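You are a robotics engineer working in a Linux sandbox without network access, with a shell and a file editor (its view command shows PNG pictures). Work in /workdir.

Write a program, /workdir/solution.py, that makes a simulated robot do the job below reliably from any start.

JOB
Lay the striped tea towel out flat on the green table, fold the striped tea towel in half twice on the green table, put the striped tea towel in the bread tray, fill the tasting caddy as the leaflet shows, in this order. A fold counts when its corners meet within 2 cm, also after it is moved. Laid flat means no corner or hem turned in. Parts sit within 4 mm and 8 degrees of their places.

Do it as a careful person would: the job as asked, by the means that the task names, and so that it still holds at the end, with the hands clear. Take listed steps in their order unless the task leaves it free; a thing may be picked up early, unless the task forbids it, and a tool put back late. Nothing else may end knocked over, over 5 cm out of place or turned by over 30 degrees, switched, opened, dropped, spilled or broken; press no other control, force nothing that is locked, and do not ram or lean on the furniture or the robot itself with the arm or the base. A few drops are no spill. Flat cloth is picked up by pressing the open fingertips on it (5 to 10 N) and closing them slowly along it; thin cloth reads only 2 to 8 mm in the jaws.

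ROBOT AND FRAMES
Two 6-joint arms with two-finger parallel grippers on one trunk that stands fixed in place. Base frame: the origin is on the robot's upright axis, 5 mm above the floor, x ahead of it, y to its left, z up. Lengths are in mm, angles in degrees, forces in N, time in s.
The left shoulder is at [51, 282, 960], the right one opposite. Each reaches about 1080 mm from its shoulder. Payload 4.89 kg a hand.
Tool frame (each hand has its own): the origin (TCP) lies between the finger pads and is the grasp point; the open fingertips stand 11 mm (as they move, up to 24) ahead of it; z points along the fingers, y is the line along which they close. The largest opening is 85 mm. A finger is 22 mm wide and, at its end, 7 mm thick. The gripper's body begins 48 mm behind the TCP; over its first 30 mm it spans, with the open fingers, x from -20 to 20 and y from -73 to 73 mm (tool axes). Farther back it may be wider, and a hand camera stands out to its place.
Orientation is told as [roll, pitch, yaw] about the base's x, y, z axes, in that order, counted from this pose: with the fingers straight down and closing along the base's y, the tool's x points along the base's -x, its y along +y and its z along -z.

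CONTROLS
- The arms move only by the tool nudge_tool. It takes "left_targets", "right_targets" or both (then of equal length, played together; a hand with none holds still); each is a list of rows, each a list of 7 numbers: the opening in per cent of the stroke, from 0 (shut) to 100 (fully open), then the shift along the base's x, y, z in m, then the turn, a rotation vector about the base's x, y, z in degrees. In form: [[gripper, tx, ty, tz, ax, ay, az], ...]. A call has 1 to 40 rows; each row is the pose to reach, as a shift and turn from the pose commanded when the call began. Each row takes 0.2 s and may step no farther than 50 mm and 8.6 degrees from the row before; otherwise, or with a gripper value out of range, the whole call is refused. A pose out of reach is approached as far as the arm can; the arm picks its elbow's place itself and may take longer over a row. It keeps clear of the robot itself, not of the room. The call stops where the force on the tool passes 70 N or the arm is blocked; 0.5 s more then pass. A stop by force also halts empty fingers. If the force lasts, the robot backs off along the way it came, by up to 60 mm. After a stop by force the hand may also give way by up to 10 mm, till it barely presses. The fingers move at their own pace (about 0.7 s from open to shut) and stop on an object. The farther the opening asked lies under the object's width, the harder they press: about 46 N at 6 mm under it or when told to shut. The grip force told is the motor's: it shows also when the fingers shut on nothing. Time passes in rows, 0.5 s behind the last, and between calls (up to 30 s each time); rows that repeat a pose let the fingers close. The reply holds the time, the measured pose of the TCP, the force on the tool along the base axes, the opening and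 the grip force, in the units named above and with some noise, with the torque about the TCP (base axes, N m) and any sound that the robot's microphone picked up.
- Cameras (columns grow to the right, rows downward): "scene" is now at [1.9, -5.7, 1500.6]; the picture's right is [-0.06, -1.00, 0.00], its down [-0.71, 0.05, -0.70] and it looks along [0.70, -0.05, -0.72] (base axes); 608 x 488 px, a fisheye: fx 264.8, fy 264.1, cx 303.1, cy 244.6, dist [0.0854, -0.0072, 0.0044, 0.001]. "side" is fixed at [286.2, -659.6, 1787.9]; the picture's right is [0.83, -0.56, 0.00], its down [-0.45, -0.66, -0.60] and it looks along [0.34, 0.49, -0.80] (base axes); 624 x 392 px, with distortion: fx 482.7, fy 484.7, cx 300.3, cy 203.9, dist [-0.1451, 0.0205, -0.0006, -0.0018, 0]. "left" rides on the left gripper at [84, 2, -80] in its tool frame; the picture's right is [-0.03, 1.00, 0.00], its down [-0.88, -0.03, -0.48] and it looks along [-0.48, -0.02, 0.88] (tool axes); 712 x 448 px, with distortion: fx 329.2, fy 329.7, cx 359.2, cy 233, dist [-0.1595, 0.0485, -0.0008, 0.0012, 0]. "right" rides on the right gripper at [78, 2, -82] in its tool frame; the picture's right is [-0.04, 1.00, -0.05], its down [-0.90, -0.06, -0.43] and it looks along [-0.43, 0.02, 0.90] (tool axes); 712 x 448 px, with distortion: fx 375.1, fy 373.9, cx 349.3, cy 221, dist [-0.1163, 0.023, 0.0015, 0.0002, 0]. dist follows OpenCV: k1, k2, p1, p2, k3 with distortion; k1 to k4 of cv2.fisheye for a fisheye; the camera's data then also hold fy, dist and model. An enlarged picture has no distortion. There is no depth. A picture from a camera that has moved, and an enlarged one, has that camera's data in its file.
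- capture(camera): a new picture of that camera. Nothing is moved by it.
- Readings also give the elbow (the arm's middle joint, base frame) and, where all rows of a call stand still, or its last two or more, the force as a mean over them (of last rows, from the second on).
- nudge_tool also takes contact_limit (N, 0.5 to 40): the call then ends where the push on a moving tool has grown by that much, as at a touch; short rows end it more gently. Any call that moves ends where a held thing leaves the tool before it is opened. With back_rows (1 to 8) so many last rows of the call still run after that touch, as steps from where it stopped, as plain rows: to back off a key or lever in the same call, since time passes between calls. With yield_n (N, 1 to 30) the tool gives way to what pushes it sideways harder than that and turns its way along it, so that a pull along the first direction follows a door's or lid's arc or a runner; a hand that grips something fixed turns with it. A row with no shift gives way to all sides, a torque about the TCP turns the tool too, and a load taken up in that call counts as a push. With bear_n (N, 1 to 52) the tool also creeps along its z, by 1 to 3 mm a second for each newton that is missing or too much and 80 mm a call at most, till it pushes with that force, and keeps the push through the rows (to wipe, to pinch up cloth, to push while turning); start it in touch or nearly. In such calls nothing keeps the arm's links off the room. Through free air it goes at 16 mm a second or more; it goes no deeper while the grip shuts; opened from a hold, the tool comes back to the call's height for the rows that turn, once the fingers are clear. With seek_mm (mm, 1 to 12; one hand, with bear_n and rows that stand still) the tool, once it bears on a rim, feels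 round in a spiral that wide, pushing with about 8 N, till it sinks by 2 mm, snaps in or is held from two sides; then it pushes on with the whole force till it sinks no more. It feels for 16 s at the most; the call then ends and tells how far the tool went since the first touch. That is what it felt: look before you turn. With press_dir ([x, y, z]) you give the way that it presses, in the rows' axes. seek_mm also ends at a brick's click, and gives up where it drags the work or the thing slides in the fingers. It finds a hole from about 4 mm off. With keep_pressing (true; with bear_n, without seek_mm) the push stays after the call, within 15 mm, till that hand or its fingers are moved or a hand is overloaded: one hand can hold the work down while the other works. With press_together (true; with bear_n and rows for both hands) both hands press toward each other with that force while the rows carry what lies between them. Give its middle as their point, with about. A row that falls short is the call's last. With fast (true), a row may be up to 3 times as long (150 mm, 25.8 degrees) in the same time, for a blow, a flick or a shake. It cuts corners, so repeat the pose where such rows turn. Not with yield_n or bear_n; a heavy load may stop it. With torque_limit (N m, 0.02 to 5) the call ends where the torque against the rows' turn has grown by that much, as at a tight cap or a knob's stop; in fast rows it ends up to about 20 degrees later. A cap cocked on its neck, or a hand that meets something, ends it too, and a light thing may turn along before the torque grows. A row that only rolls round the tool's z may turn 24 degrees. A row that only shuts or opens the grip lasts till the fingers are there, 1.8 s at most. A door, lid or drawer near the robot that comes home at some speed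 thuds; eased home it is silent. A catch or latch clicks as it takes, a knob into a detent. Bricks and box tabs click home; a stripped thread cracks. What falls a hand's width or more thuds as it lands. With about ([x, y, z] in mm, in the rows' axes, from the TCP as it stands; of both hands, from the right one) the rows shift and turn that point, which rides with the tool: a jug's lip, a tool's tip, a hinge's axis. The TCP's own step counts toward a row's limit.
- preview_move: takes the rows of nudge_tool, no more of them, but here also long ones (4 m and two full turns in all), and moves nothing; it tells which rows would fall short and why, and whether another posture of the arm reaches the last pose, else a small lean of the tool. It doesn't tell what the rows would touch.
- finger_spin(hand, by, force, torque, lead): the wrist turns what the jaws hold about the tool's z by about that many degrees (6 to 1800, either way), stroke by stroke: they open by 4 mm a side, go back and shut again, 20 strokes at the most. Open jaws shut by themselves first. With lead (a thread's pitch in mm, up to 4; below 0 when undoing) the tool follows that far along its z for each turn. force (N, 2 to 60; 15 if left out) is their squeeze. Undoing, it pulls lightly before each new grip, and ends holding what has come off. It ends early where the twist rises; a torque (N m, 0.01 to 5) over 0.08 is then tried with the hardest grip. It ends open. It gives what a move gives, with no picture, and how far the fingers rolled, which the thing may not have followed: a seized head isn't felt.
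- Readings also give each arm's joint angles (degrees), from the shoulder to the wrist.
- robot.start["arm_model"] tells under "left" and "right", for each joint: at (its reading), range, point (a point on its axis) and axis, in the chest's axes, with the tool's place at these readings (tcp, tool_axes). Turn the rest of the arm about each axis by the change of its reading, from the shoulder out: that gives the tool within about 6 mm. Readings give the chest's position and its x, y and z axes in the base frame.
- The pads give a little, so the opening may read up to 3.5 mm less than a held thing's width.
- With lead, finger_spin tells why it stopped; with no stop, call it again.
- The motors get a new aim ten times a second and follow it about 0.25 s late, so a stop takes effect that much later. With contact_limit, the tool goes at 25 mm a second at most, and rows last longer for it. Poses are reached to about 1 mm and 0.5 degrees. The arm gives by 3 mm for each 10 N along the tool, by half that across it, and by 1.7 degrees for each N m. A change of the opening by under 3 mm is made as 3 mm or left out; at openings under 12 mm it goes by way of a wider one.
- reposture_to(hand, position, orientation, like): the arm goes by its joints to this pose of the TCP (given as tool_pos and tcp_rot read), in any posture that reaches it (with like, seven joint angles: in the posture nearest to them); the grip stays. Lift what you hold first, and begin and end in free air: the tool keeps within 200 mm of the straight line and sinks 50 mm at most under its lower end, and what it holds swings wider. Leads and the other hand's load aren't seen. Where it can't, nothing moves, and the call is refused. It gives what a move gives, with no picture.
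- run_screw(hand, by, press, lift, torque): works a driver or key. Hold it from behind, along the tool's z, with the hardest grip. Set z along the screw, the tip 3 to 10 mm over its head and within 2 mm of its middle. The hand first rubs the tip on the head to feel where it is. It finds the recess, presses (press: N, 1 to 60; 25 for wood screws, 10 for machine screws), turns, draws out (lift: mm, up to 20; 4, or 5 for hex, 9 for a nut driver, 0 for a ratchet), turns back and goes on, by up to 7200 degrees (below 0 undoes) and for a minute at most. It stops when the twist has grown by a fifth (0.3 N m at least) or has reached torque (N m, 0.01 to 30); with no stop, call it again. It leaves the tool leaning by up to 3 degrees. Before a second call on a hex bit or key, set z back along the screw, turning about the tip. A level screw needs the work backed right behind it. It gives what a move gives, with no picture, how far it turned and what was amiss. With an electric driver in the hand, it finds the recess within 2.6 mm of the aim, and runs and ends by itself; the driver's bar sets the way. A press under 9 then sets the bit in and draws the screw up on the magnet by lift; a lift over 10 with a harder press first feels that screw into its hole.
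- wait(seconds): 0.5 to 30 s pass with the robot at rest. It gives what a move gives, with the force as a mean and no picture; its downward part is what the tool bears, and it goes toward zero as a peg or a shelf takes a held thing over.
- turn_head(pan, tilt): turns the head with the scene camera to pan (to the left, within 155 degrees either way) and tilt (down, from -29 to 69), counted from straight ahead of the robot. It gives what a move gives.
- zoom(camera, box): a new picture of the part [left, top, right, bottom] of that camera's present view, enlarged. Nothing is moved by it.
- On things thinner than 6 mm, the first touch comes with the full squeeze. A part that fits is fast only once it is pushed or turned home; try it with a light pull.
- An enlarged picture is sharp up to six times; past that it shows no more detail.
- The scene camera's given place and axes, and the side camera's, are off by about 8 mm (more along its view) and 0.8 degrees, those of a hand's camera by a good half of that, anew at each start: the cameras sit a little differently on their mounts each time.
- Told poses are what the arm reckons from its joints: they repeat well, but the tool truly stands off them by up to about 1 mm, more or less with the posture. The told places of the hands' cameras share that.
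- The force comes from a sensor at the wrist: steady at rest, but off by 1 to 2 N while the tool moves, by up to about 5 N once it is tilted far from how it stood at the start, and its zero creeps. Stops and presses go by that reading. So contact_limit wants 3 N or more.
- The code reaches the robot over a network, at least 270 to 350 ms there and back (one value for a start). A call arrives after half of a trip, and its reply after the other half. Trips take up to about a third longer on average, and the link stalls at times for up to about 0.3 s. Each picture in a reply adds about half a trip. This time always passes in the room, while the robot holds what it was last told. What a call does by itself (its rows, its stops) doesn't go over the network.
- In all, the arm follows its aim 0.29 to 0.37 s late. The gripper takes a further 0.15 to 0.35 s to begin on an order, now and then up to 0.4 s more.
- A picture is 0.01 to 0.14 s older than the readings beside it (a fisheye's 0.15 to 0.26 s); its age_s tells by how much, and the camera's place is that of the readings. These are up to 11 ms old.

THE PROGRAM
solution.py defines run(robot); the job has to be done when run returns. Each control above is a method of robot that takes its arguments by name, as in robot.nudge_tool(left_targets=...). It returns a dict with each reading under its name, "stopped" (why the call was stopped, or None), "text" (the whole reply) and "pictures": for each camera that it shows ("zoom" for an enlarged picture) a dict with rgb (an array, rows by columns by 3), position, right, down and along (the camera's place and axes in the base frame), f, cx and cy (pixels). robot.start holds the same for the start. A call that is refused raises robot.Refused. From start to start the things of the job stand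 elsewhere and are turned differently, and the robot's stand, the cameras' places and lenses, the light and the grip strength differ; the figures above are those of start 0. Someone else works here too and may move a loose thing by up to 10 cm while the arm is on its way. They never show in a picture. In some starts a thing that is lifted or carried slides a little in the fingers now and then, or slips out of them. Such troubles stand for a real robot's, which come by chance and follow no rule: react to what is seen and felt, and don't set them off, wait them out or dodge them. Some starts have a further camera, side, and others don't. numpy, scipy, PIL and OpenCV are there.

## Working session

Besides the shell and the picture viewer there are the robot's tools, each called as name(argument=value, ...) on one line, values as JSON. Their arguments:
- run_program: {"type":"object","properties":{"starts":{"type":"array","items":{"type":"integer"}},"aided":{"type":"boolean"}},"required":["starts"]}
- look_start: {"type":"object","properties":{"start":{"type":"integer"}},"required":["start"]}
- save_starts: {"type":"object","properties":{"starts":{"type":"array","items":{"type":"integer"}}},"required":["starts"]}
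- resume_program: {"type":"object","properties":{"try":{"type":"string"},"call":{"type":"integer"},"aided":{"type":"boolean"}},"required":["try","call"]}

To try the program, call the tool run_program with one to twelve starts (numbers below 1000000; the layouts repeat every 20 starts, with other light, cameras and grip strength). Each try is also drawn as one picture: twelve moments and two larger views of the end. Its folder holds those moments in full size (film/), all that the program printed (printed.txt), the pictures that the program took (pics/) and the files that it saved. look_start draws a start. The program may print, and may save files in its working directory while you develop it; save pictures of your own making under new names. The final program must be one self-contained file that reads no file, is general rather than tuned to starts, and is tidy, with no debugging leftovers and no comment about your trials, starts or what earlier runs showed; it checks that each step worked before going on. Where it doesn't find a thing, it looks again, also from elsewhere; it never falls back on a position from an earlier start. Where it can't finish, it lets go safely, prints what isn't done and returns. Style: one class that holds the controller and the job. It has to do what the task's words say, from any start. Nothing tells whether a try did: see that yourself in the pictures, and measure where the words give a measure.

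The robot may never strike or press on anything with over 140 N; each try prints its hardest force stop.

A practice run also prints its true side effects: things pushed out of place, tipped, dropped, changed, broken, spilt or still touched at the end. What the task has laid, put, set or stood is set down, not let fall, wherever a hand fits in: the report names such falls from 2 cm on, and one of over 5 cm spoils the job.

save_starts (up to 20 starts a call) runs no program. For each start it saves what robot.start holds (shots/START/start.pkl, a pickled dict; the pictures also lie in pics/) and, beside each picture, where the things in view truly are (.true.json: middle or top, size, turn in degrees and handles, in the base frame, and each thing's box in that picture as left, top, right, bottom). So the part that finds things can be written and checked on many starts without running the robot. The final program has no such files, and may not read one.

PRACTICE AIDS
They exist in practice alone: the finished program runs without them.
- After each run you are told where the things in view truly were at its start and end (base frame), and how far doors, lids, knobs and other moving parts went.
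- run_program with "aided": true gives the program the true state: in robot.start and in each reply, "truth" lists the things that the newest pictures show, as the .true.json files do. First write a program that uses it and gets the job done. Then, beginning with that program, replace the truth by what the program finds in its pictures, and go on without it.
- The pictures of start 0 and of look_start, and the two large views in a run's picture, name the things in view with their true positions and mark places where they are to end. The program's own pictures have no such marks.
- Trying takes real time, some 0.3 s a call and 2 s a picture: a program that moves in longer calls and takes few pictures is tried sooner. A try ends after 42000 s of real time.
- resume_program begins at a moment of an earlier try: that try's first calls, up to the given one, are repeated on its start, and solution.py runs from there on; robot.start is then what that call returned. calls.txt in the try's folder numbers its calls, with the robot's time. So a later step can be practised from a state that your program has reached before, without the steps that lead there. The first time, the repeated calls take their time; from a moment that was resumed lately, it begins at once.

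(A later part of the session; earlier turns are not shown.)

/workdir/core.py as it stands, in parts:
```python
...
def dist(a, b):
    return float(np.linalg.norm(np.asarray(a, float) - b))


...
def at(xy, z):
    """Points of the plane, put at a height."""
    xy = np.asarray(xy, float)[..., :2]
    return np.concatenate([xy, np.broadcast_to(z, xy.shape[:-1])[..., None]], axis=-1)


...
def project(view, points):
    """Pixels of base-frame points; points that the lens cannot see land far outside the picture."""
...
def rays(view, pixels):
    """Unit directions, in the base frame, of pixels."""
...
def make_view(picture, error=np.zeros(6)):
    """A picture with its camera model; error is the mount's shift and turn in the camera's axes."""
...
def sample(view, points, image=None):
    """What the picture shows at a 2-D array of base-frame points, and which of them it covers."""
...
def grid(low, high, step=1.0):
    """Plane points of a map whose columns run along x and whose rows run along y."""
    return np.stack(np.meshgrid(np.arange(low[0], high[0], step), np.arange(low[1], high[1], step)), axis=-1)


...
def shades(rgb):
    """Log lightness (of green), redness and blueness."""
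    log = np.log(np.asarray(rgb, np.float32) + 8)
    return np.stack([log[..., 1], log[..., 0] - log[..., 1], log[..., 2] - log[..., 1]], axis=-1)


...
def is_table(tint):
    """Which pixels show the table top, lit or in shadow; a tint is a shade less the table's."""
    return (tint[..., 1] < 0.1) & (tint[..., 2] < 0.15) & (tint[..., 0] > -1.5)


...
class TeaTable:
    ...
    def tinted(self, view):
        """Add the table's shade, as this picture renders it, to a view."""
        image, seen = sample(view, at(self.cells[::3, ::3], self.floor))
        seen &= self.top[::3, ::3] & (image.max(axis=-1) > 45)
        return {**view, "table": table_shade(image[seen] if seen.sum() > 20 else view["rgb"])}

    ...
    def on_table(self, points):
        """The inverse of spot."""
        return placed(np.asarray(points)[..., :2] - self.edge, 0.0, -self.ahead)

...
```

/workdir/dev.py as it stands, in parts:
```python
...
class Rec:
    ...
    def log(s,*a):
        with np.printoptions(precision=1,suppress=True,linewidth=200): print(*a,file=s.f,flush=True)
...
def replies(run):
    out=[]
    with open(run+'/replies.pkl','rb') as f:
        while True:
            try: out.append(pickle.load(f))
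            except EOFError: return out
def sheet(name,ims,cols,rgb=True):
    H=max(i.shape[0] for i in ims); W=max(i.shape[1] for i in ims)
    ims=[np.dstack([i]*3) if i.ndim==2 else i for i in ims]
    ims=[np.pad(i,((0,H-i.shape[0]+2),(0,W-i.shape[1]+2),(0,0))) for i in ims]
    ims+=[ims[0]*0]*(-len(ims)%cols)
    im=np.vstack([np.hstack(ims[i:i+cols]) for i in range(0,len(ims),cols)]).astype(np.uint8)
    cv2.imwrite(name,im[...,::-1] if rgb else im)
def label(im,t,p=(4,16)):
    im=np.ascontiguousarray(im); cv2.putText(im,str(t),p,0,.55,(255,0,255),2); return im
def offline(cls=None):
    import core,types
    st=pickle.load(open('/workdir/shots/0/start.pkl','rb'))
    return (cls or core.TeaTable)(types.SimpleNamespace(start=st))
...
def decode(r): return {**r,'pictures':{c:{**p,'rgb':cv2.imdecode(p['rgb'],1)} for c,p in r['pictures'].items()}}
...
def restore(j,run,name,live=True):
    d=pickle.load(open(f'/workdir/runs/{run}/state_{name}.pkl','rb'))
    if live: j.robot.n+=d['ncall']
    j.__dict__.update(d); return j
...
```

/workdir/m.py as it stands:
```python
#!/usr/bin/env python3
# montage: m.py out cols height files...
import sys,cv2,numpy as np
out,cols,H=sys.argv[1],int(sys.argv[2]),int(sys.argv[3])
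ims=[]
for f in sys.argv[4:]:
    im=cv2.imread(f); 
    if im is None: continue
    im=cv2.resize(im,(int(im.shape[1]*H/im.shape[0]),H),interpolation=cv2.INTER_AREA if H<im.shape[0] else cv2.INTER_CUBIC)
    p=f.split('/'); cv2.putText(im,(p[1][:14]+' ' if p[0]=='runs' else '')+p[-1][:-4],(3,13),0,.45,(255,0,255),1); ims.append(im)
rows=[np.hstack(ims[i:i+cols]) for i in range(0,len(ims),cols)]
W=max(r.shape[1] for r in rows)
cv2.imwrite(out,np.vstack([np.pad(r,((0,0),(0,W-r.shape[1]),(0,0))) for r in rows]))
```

View /workdir/v/a.png

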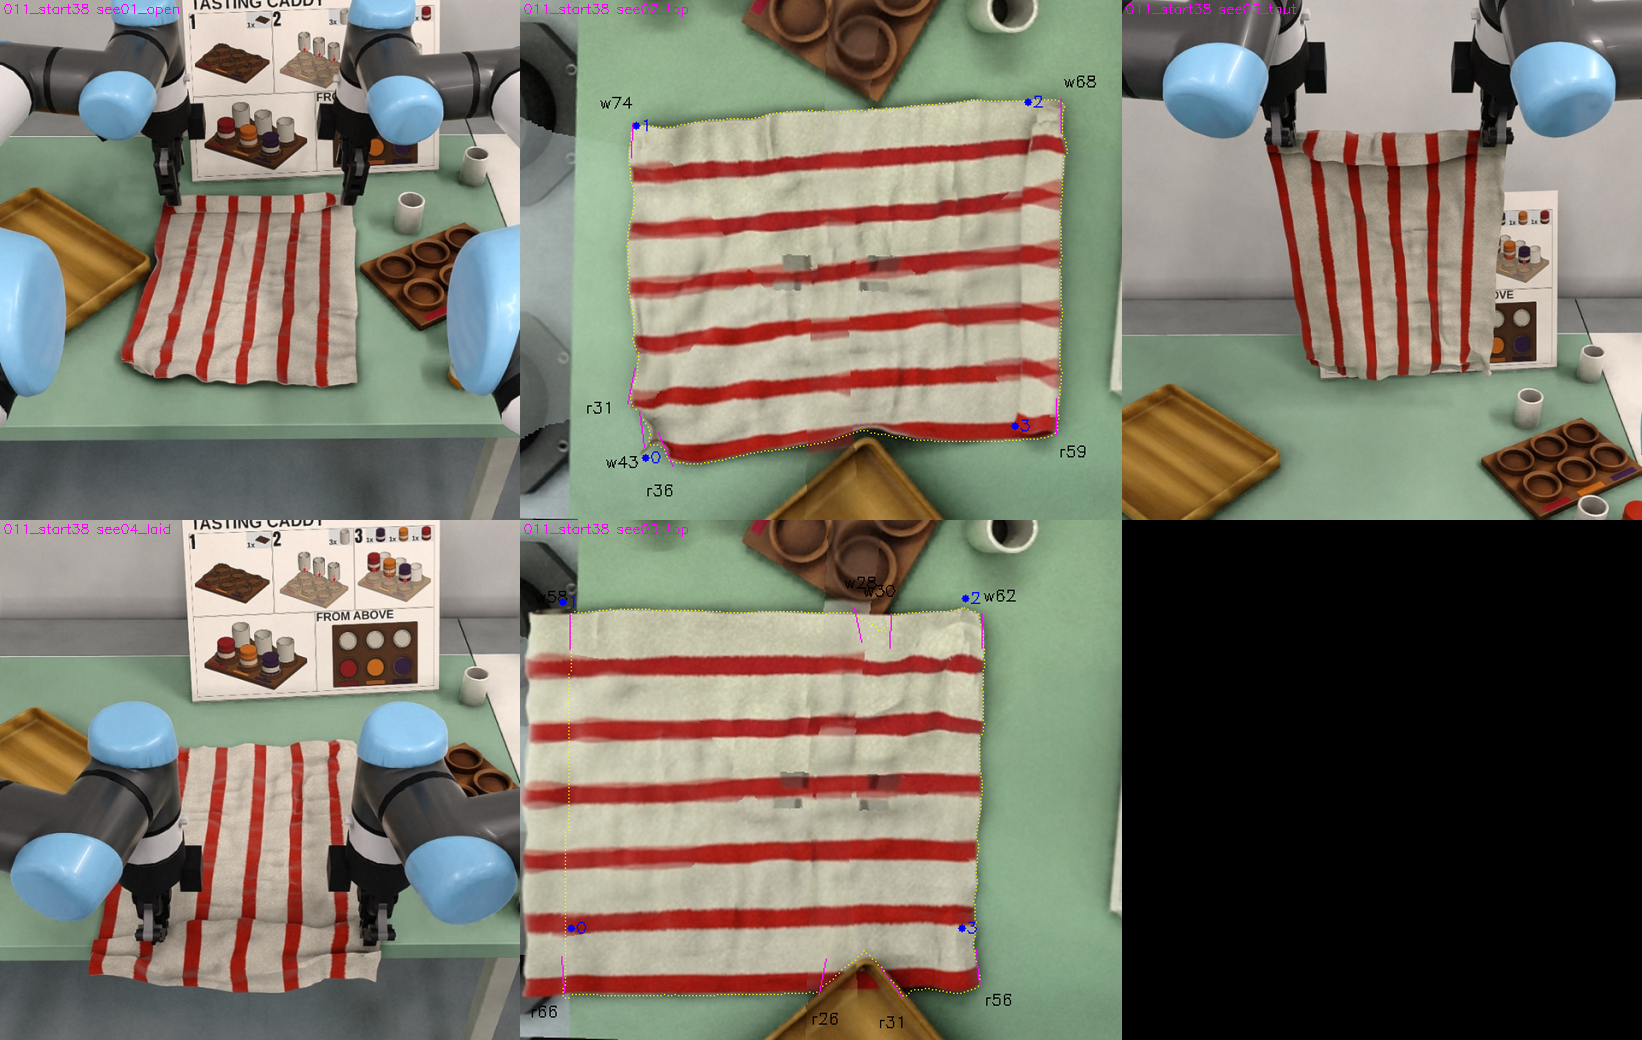

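```bash
cd /workdir && rm -f v/*.png; cat > t11.py <<'E'
from dj import *
t,C=pickle.load(open('runs/011_start38/see05.pkl','rb'))
t0,C0=pickle.load(open('runs/011_start38/see02.pkl','rb'))
ims=[]
for tt,CC in ((t0,C0),(t,C)):
  for v in tt['views']:
    im=np.ascontiguousarray(v['rgb']); print(v['origin'],v['focal'])
    for p in project(v,CC): cv2.circle(im,tuple(p.astype(int)),3,(0,0,255),-1)
    ims.append(im)
sheet('v/a.png',ims,2)
E
python3 t11.py; tail -12 runs/011_start38/log.txt | cut -c1-260; cat shots/18/pics/*scene.true.json | python3 -c "
import json,sys
d=json.load(sys.stdin)
for t in (d if isinstance(d,list) else d['things']):
    if 'towel' in t['name']: print(t)"
```

```text
[ 779.31540589  175.45670163 1131.30331206] [391.7 391.2]
[ 791.18099705 -198.7790862  1134.30138083] [380.3 380.5]
[ 779.69875485  175.24187964 1131.22034725] [391.7 391.2]
[ 791.00541516 -199.67686707 1134.11082374] [380.3 380.5]
#119 nudge_tool t=351.0 real=128 L[8] [958.3, 115.1, 1180.3] [41, 0, -89] F[-0.2, 1.2, 0.0] g2.4 R[8] [962.3, -121.9, 1179.9] [-41, 0, 91] F[-0.4, 1.1, 1.1] g2.4 
#120 nudge_tool t=358.8 real=168 L[34] [577.7, 107.9, 776.6] [2, 0, -89] F[0.3, 0.4, 0.4] g2.4 R[34] [581.8, -127.9, 776.3] [-2, 0, 91] F[0.1, 0.1, 1.2] g2.4 
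DBG laid []
#121 zoom t=None real=170 scene pic4 TRUE [[566, 132, 749], [569, -148, 740], [914, -159, 756], [914, 118, 751]] open 0.82 top 776.0
TC laid [[-7, 54, 2], [-9, -226, -7], [335, -244, 9], [340, 33, 4]]
#122 nudge_tool t=361.3 real=179 L[2] [577.9, 108.0, 776.9] [2, 0, -89] F[0.5, 0.4, 0.5] g40.3 R[2] [582.0, -128.1, 776.6] [-2, 0, 91] F[-0.2, 0.0, 1.3] g40.3 
#123 nudge_tool t=363.7 real=186 L[6] [577.8, 108.1, 867.3] [2, 0, -89] F[0.2, 0.2, -0.3] g40.3 R[6] [582.1, -128.3, 866.8] [-2, 0, 91] F[-0.8, 0.4, 0.3] g40.3 
#124 nudge_tool t=367.1 real=190 L[12] [787.1, 112.1, 1043.7] [0, 8, -89] F[0.0, 0.3, 0.4] g14.4 R[12] [793.3, -125.6, 1042.4] [0, 8, 91] F[-0.5, 0.6, 0.1] g14.4 
#125 capture t=None real=191 left pic5 TRUE [[579, 120, 680], [572, -156, 684], [913, -159, 756], [910, 120, 751]] open 0.82 top 764.0
#126 capture t=None real=192 right pic6 TRUE [[579, 120, 680], [572, -156, 684], [913, -159, 756], [910, 120, 751]] open 0.82 top 764.0
STATE see05 call 126
TC top [[6, 42, -67], [-7, -234, -63], [334, -244, 9], [337, 35, 4]] [0.82, 764.0]
{'name': 'striped tea towel', 'centre': [777.0, 68.0, 767.0], 'corners': [[634.0, 13.0, 748.0], [832.0, -6.0, 756.0], [888.0, 131.0, 748.0], [673.0, 103.0, 748.0]], 'top_z': 809.0, 'own_corners': [[897.0, 78.0, 748.0], [808.0, 113.0, 748.0], [634.0, 13.0, 748.0], [756.0, 102.0, 796.0]], 'lies_open': 0.2, 'box': [278, 191, 312, 242]}
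```

View /workdir/v/a.png

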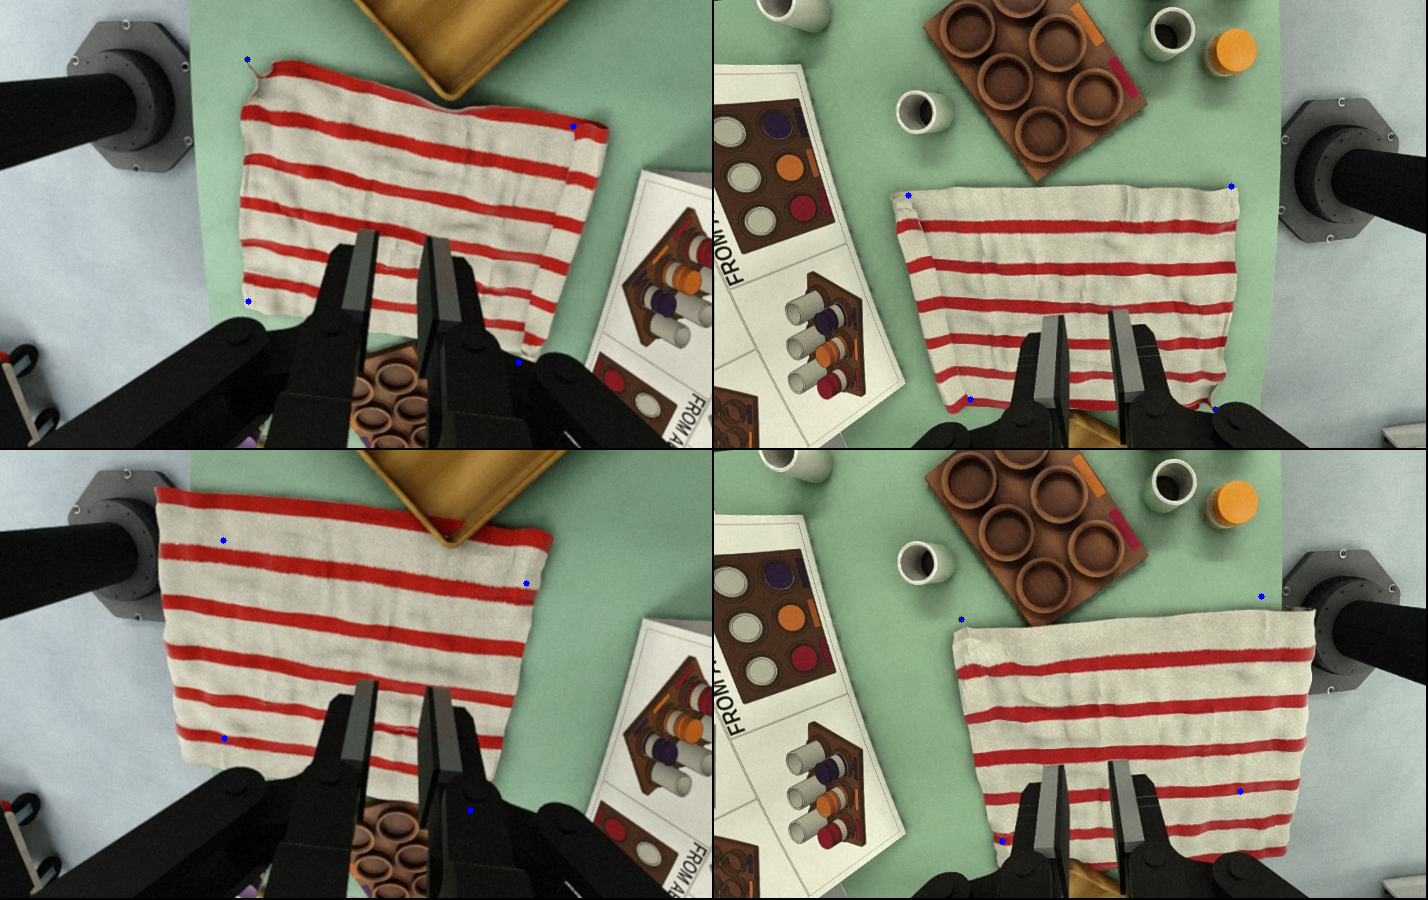

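```bash
cd /workdir && cat > t11.py <<'E'
from dj import *
t,C=pickle.load(open('runs/011_start38/see05.pkl','rb'))
L,R=t['views']
def tri(pl,pr):
    a,b=rays(L,pl)[0],rays(R,pr)[0]
    s=np.linalg.lstsq(np.c_[a,-b],R['origin']-L['origin'],rcond=None)[0]
    p,q=L['origin']+s[0]*a,R['origin']+s[1]*b
    return ((p+q)/2).round(),round(dist(p,q),1)
print(C)
print('near red',tri((155,40),(573,398)))
print('near white',tri((183,312),(601,160)))
print('far red',tri((552,88),(286,418)))
print('far white',tri((470,360),(240,180)))
E
python3 t11.py; ls runs/011_start38/film runs/011_start38/pics; rm -f v/*.png; python3 m.py v/a.png 2 500 $(ls runs/011_start38/film/* | tail -4)
```

```text
[[ 579.  120.  680.]
 [ 572. -156.  684.]
 [ 913. -159.  756.]
 [ 910.  120.  751.]]
near red (array([533., 173., 747.]), 1.3)
near white (array([ 547., -147.,  759.]), 1.3)
far red (array([923., 166., 751.]), 3.3)
far white (array([ 914., -151.,  766.]), 9.9)
runs/011_start38/film:
00_306s.png
01_306s.png
02_323s.png
03_323s.png
04_323s.png
05_348s.png
06_348s.png
07_367s.png
08_367s.png
09_367s.png
10_368s.png
11_368s.png

runs/011_start38/pics:
136_left.json
136_left.png
137_right.json
137_right.png
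140_zoom.json
140_zoom.png
145_left.json
145_left.png
146_right.json
146_right.png
152_zoom.json
152_zoom.png
155_zoom.json
155_zoom.png
160_left.json
160_left.png
161_right.json
161_right.png
```

View /workdir/v/a.png

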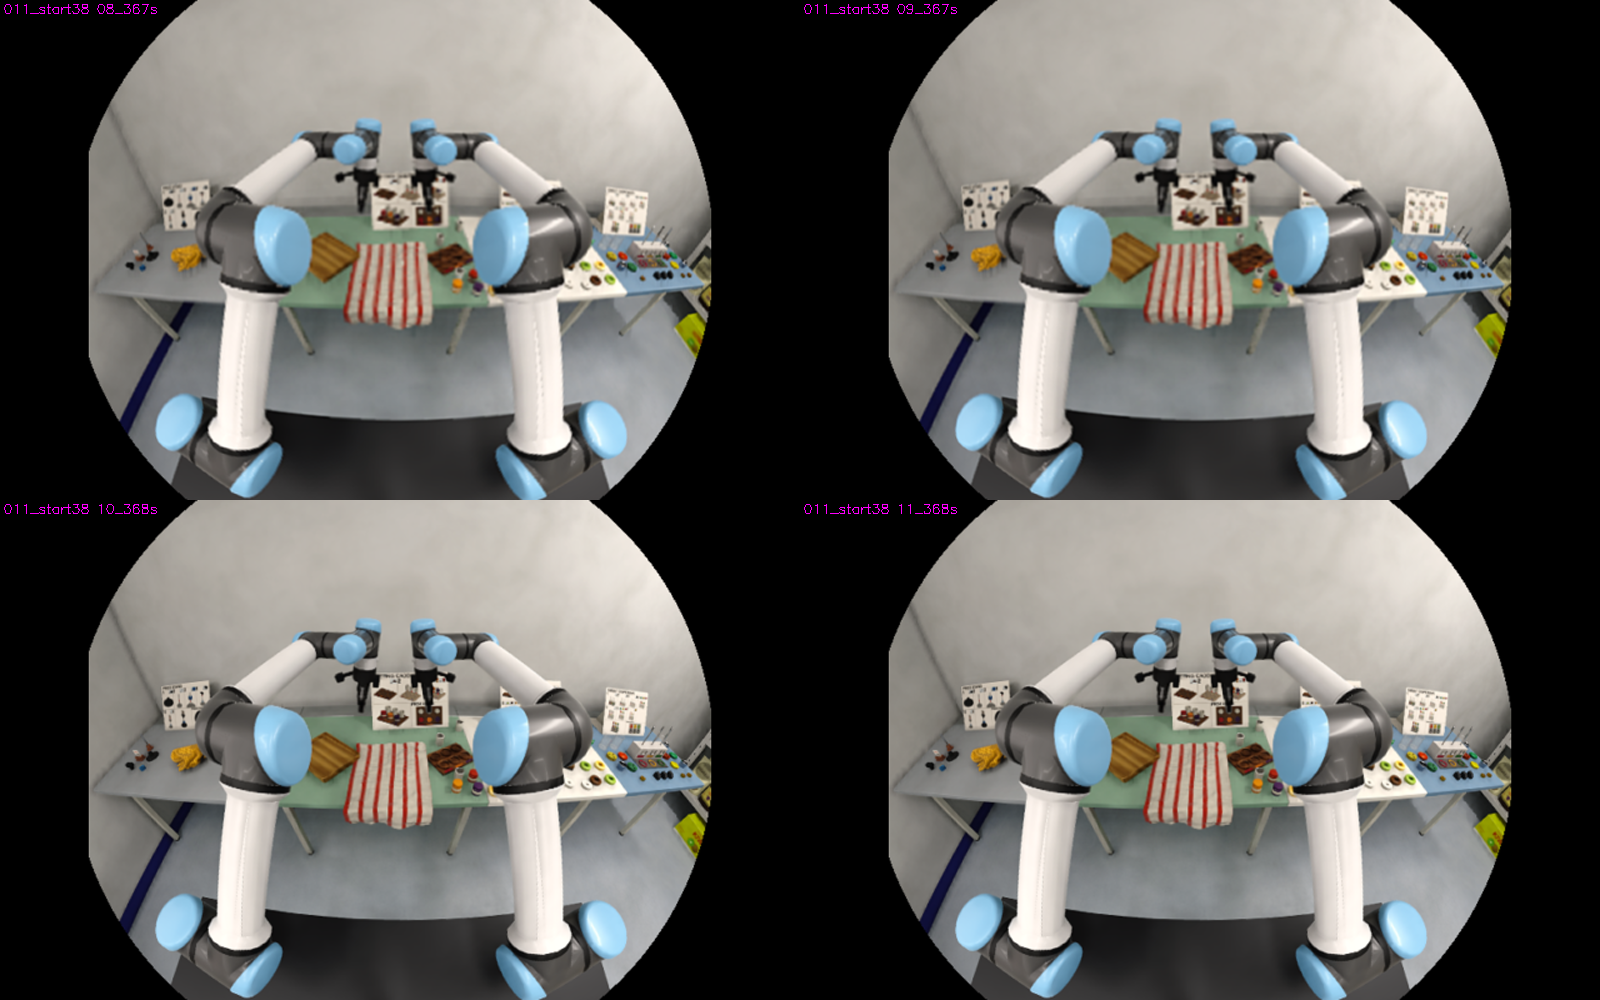

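```bash
cd /workdir && rm -f v/*.png; python3 - <<'E'
import cv2
a=cv2.imread('runs/011_start38/film/11_368s.png'); print(a.shape)
h,w=a.shape[:2]
cv2.imwrite('v/c.png',a[int(.42*h):int(.72*h),int(.34*w):int(.64*w)])
E
python3 m.py v/a.png 2 448 runs/011_start38/pics/160_left.png runs/011_start38/pics/161_right.png v/c.png runs/011_start38/pics/155_zoom.png; cat runs/011_start38/pics/160_left.json; tail -12 runs/011_start38/calls.txt | cut -c1-200; tail -5 runs/011_start38/printed.txt
```

```text
(400, 640, 3)
{"position": [782.0, 178.5, 1136.2], "right": [0.9926, 0.0948, -0.0765], "down": [0.1164, -0.9232, 0.3664], "along": [-0.0359, -0.3726, -0.9273], "f": 391.7, "cx": 362.5, "cy": 210.6, "fy": 391.2, "dist": [-0.1458, 0.0359, -0.0009, 0.0008, 0], "model": "radial", "age_s": 0.046}115 332.6 s nudge_tool
116 339.9 s nudge_tool
117 347.8 s nudge_tool
118 348.1 s zoom
119 351.0 s nudge_tool
120 358.8 s nudge_tool
121 359.2 s zoom
122 361.3 s nudge_tool
123 363.7 s nudge_tool
124 367.1 s nudge_tool
125 367.4 s capture
126 367.9 s capture
variant 0
```

View /workdir/v/a.png

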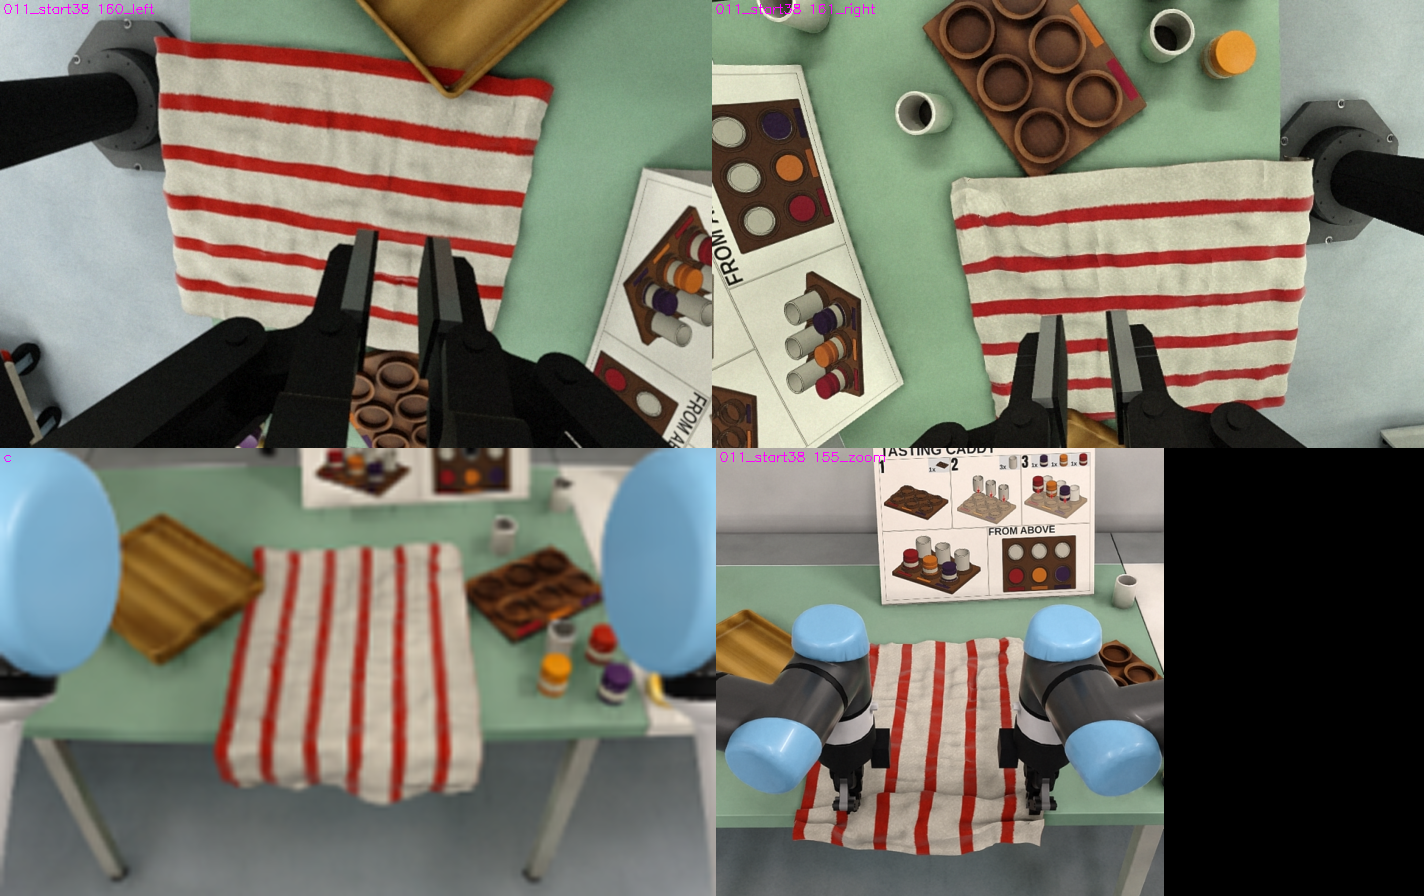

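```bash
cd /workdir && cat > t11.py <<'E'
from dj import *
import re
for d in sorted(glob.glob('runs/00[6-9]*')+glob.glob('runs/01*')):
    L=open(d+'/log.txt').read().split('\n'); out=[]
    for f in sorted(glob.glob(d+'/see*_top.png')):
        n=os.path.basename(f)[:5]
        t,C=pickle.load(open(f'{d}/{n}.pkl','rb'))
        k=[i for i,l in enumerate(L) if l.startswith('STATE '+n)][0]
        o=[re.search(r'open ([\d.]+)',l) for l in L[:k]]; o=[float(x.group(1)) for x in o if x]
        if o: out.append(f"{n[3:]}:{o[-1]}/{t['mask'].sum()/o[-1]/1000:.0f}")
    print(d[5:],*out)
E
python3 t11.py
```

```text
006_start10
006_start13
006_start19
007_start27
007_start28
007_start38
008_start0
008_start10
008_start12
008_start27
008_start28
008_start38
009_start0 01:0.15/102 02:0.15/101 05:0.18/107 12:0.23/108
009_start10 01:0.21/113 02:0.21/113 09:0.35/116 12:0.29/119
009_start12 01:0.21/140 02:0.21/141 06:0.32/123 13:0.72/123
009_start27 01:0.19/110 02:0.19/110 05:0.25/115 18:0.56/123
009_start28 01:0.19/116 02:0.19/116 05:0.17/111 24:0.43/125
009_start38 01:0.2/110 02:0.2/110 15:0.84/127 21:0.4/146
010_start38 01:0.85/124 04:0.47/123 07:0.27/117
011_start38 02:0.83/124 05:0.82/136
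012_start38 01:0.79/116 05:0.8/116
013_start38 02:0.83/124
```

```bash
cd /workdir && rm -f v/*.png; cat > t11.py <<'E'
from dj import *
ims=[]
for f in ['009_start38/see21','009_start12/see01','009_start28/see24']:
  tt,CC=pickle.load(open(f'runs/{f}.pkl','rb'))
  for v in tt['views']:
    im=np.ascontiguousarray(v['rgb'])
    for k,p in enumerate(project(v,CC)): cv2.circle(im,tuple(p.astype(int)),3,(0,0,255),-1); cv2.putText(im,str(k),tuple(p.astype(int)+4),0,.5,(0,0,255),1)
    ims.append(label(im,f))
sheet('v/a.png',ims,2)
E
python3 t11.py
```

```text
(no output)
```

View /workdir/v/a.png

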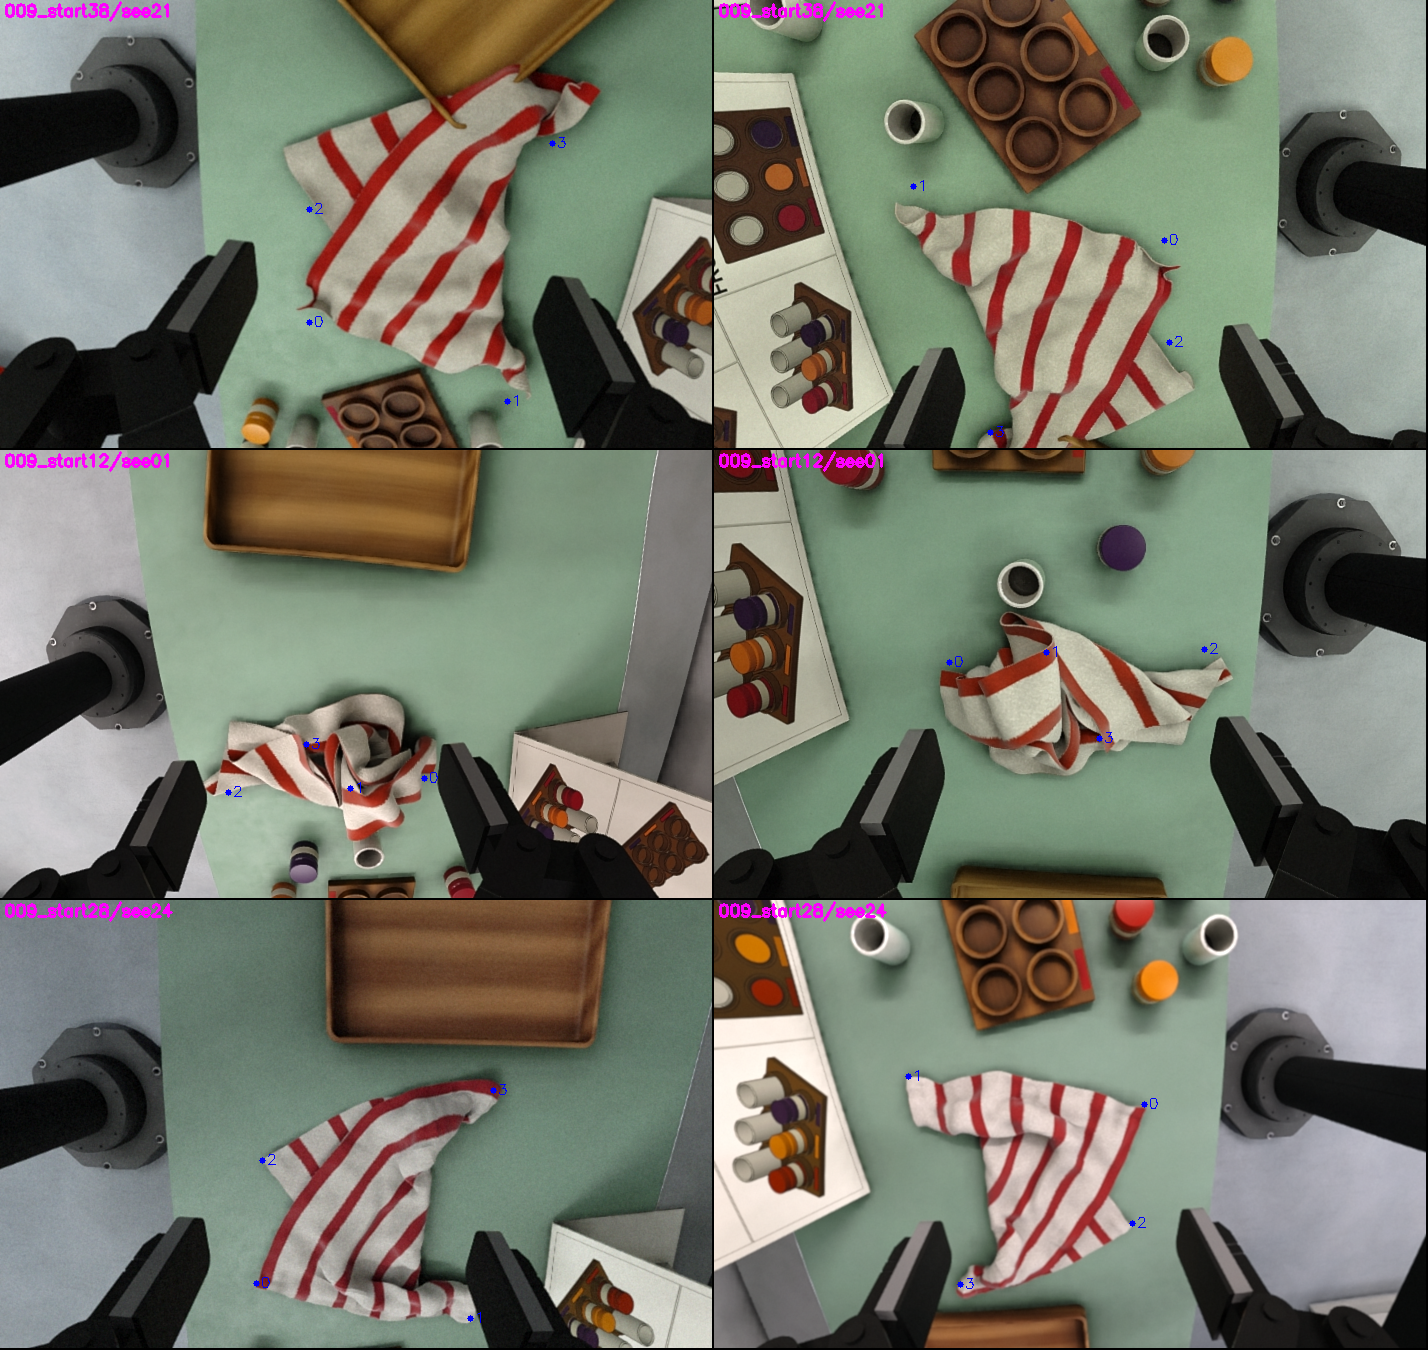

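```bash
cd /workdir && rm -f v/*.png; cat > t11.py <<'E'
from dj import *
run=sys.argv[1]; a,b=int(sys.argv[2]),int(sys.argv[3])
j=restore(offline(),run,'survey',False)
ims=[]; 
for n,(name,kw,r) in enumerate(replies('runs/'+run)):
    if not r['pictures'] or not a<=n+1<=b: continue
    T=[t for t in r.get('truth',[]) if 'towel' in t['name']]
    if not T: continue
    r=decode(r); C=np.array(T[0]['own_corners']); v=make_view(next(iter(r['pictures'].values())),j.mount[kw['camera']])
    low=np.array(T[0]['centre'][:2])-220; P=grid(low,low+440,1.4)
    im=np.ascontiguousarray(sample(v,at(P,j.floor+6))[0])
    for k,c in enumerate(np.r_[C,T[0]['corners']]):
        p=v['origin']+(c-v['origin'])*(j.floor+6-v['origin'][2])/(c[2]+5-v['origin'][2]); q=((p[:2]-low)/1.4).astype(int)
        cv2.circle(im,tuple(q),3 if k<4 else 2,(0,0,255) if k<4 else (0,255,255),-1)
    ims.append(label(im,f"#{n+1} {kw['camera']} {next(iter(r['pictures'].values())).get('age_s')}"))
sheet('v/a.png',ims,5)
E
python3 t11.py 009_start12 0 75
```

```text
(no output)
```

View /workdir/v/a.png

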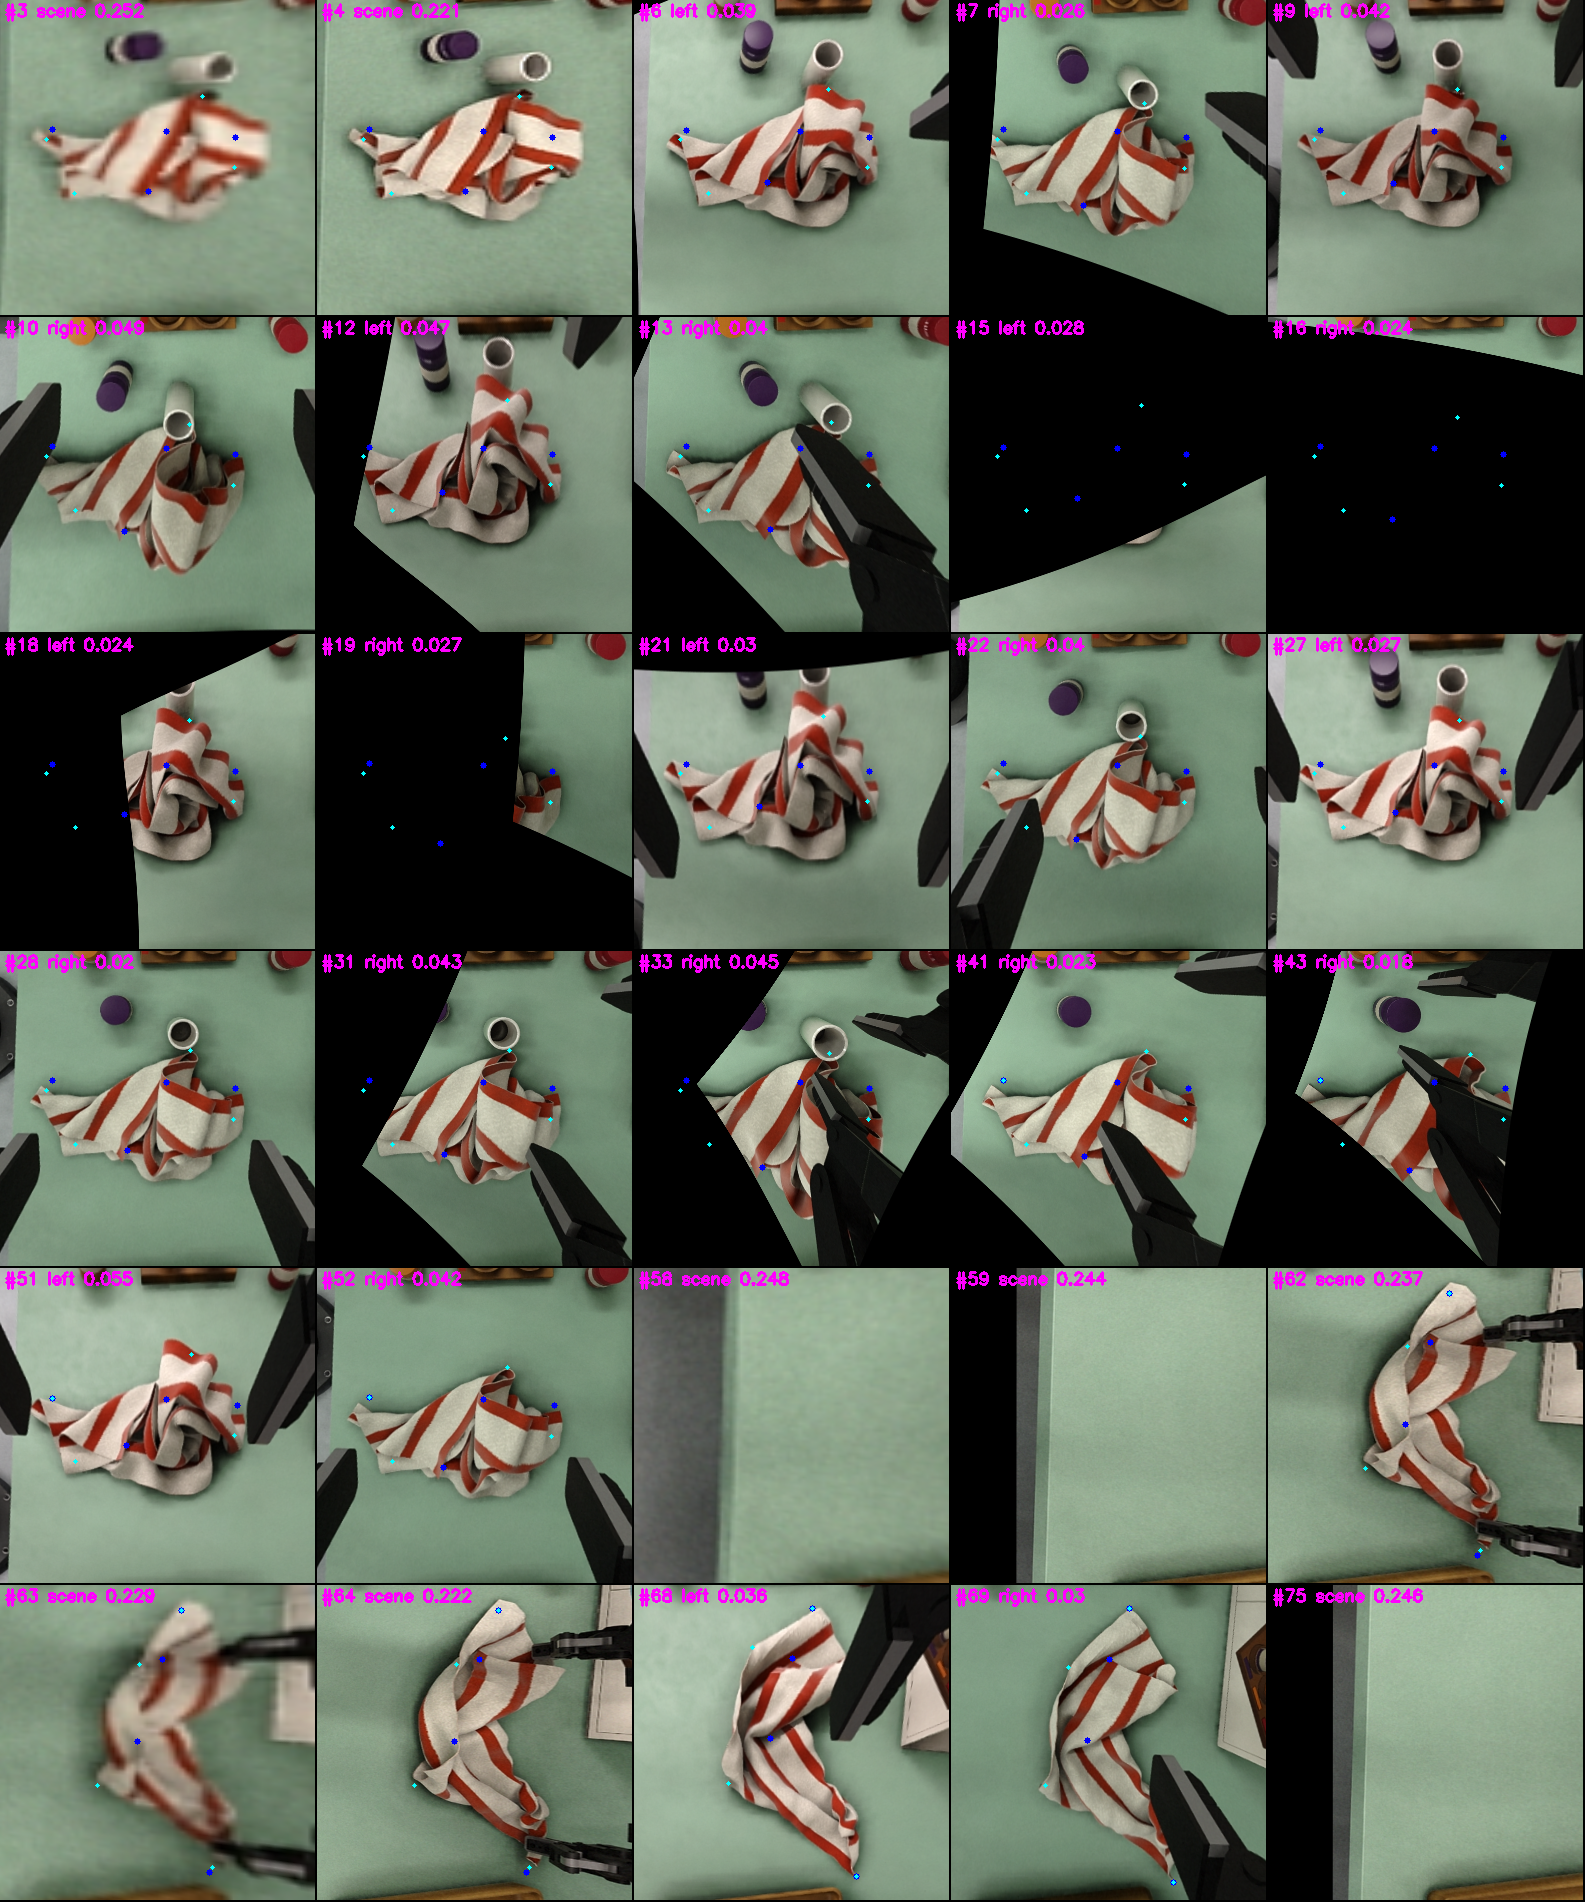

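```bash
cd /workdir && rm -f v/*.png; cat > t12.py <<'E'
from dj import *
def tmask(rgb):
    s=shades(cv2.GaussianBlur(rgb,(0,0),.7)); return s
for d in sorted(glob.glob('runs/00[5-9]*')+glob.glob('runs/01*')):
    run=d[5:]
    st=sorted(glob.glob(d+'/state_*.pkl'))
    if not st: continue
    j=restore(offline(),run,os.path.basename(st[-1])[6:-4],False)
    out=[]; last=None
    for n,(name,kw,r) in enumerate(replies(d)):
        if not r['pictures'] or kw['camera']=='scene' and name!='zoom': continue
        T=[t for t in r.get('truth',[]) if 'towel' in t['name']]
        if not T or T[0]['top_z']>j.floor+110: continue
        T=T[0]; r=decode(r); v=j.tinted(make_view(next(iter(r['pictures'].values())),j.mount[kw['camera']]))
        pts=np.r_[T['own_corners'],T['corners']]
        px=project(v,pts); h,w=v['rgb'].shape[:2]
        if (px<25).any() or (px>[w-25,h-25]).any(): continue
        key=np.round(pts[:4]/8)
        if last is not None and abs(last-pts[:4]).max()<5: continue
        last=pts[:4]
        bare=is_table(shades(cv2.GaussianBlur(v['rgb'],(0,0),.7))-v['table'])
        D=ndimage.distance_transform_edt(bare)
        px=project(v,pts+[0,0,4]).astype(int)
        e=(D[px[:,1],px[:,0]]*np.linalg.norm(pts-v['origin'],axis=1)/v['focal'][0]).max()
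        out.append(f"{n+1}{kw['camera'][0]}:{e:.0f}"+('!' if e>6 and kw['camera']!='scene' else ''))
    print(run,*out)
E
python3 t12.py; python3 - <<'E'
import sys; sys.path.insert(0,'/workdir')
from dj import *
for run,ns in (('009_start12',(4,52)),('009_start38',(4,-1)),('011_start38',(-1,))):
    j=restore(offline(),run,'see02',False); R=replies('runs/'+run)
    for n in ns:
        print(run,n,round(j.scale,3),[(t['name'][:12],j.on_table(np.array(t['centre'])).round().tolist()) for t in R[n-(n>0)][2]['truth'] if 'centre' in t and abs(j.on_table(np.array(t['centre']))[1])<450])
        T=[t for t in R[n-(n>0)][2]['truth'] if 'towel' in t['name']][0]; print('   ',j.on_table(np.array(T['own_corners'])).round().tolist())
E
```

```text
007_start27 4s:25
007_start28 4s:11
007_start38 4s:7
008_start0 4s:18 62s:8 66l:6 76s:14 80l:1 90s:15 94l:1
008_start10 4s:6 72s:11 76l:4 84l:4 95s:5 99l:5
008_start12 4s:0 62s:0 66l:1 74l:1 84s:8 88l:3
008_start27 4s:25 72s:15 76l:24! 86s:21 90l:2 100s:26 104l:3
008_start28 4s:11 76s:12 80l:1 90s:1 94l:3 105s:10 109l:3
008_start38 4s:7 62s:9 66l:1 77s:0 81l:2 92s:2 96l:3
009_start0 4s:17 82l:0 92s:17 117l:5
009_start10 4s:6 72s:10 78l:4 96l:0 116l:2
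009_start12 4s:0 62s:16 68l:2 78s:13 84r:5 92s:16 96l:5
009_start27 4s:24 82l:6 122s:24 128l:4 136s:23 140l:2
009_start28 4s:11 86l:4 153s:6 159l:6 173l:2
009_start38 4s:9 90s:5 104s:1 108l:4 127s:6 133l:23!
010_start38 5l:4 13s:14 17l:0 23s:14 25s:2 29l:1
011_start38 3s:1 16s:12 20l:0
012_start38 6l:0 18s:12
013_start38 3s:1 7l:5
009_start12 4 1.056 [('striped tea ', [205.0, -34.0]), ('strawberry j', [372.0, -252.0]), ('spoon pot', [232.0, -144.0]), ('marmalade ja', [105.0, -252.0]), ('spoon pot', [76.0, -389.0]), ('blueberry ja', [146.0, -170.0]), ('spoon pot', [370.0, -418.0])]
    [[314.0, -64.0], [217.0, -70.0], [57.0, -66.0], [168.0, 13.0]]
009_start12 52 1.056 [('striped tea ', [205.0, -34.0]), ('strawberry j', [372.0, -252.0]), ('spoon pot', [41.0, -322.0]), ('marmalade ja', [105.0, -252.0]), ('spoon pot', [76.0, -389.0]), ('blueberry ja', [114.0, -324.0]), ('spoon pot', [370.0, -418.0]), ('bread tray', [228.0, 318.0]), ('tasting cadd', [234.0, -332.0]), ('leaflet', [535.0, -204.0])]
    [[316.0, -64.0], [217.0, -70.0], [57.0, -66.0], [167.0, 12.0]]
009_start38 4 1.071 [('striped tea ', [203.0, -14.0]), ('strawberry j', [192.0, -160.0]), ('spoon pot', [400.0, -218.0]), ('marmalade ja', [69.0, -331.0]), ('spoon pot', [354.0, -303.0]), ('blueberry ja', [52.0, -408.0]), ('spoon pot', [471.0, -421.0])]
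    [[323.0, -6.0], [234.0, 30.0], [59.0, -66.0], [182.0, 20.0]]
009_start38 -1 1.071 [('striped tea ', [257.0, -76.0]), ('strawberry j', [122.0, -408.0]), ('spoon pot', [126.0, -349.0]), ('marmalade ja', [69.0, -331.0]), ('spoon pot', [354.0, -303.0]), ('blueberry ja', [52.0, -408.0]), ('spoon pot', [471.0, -421.0]), ('tasting cadd', [249.0, -337.0]), ('bread tray', [262.0, 222.0]), ('leaflet', [569.0, -171.0])]
    [[129.0, -166.0], [367.0, -242.0], [121.0, -38.0], [341.0, 59.0]]
011_start38 -1 1.071 [('striped tea ', [140.0, -99.0]), ('strawberry j', [122.0, -408.0]), ('spoon pot', [126.0, -349.0]), ('marmalade ja', [69.0, -331.0]), ('spoon pot', [354.0, -303.0]), ('blueberry ja', [52.0, -408.0]), ('spoon pot', [471.0, -421.0]), ('tasting cadd', [249.0, -337.0]), ('bread tray', [262.0, 222.0]), ('leaflet', [569.0, -171.0])]
    [[6.0, 42.0], [-7.0, -234.0], [334.0, -244.0], [337.0, 35.0]]
```

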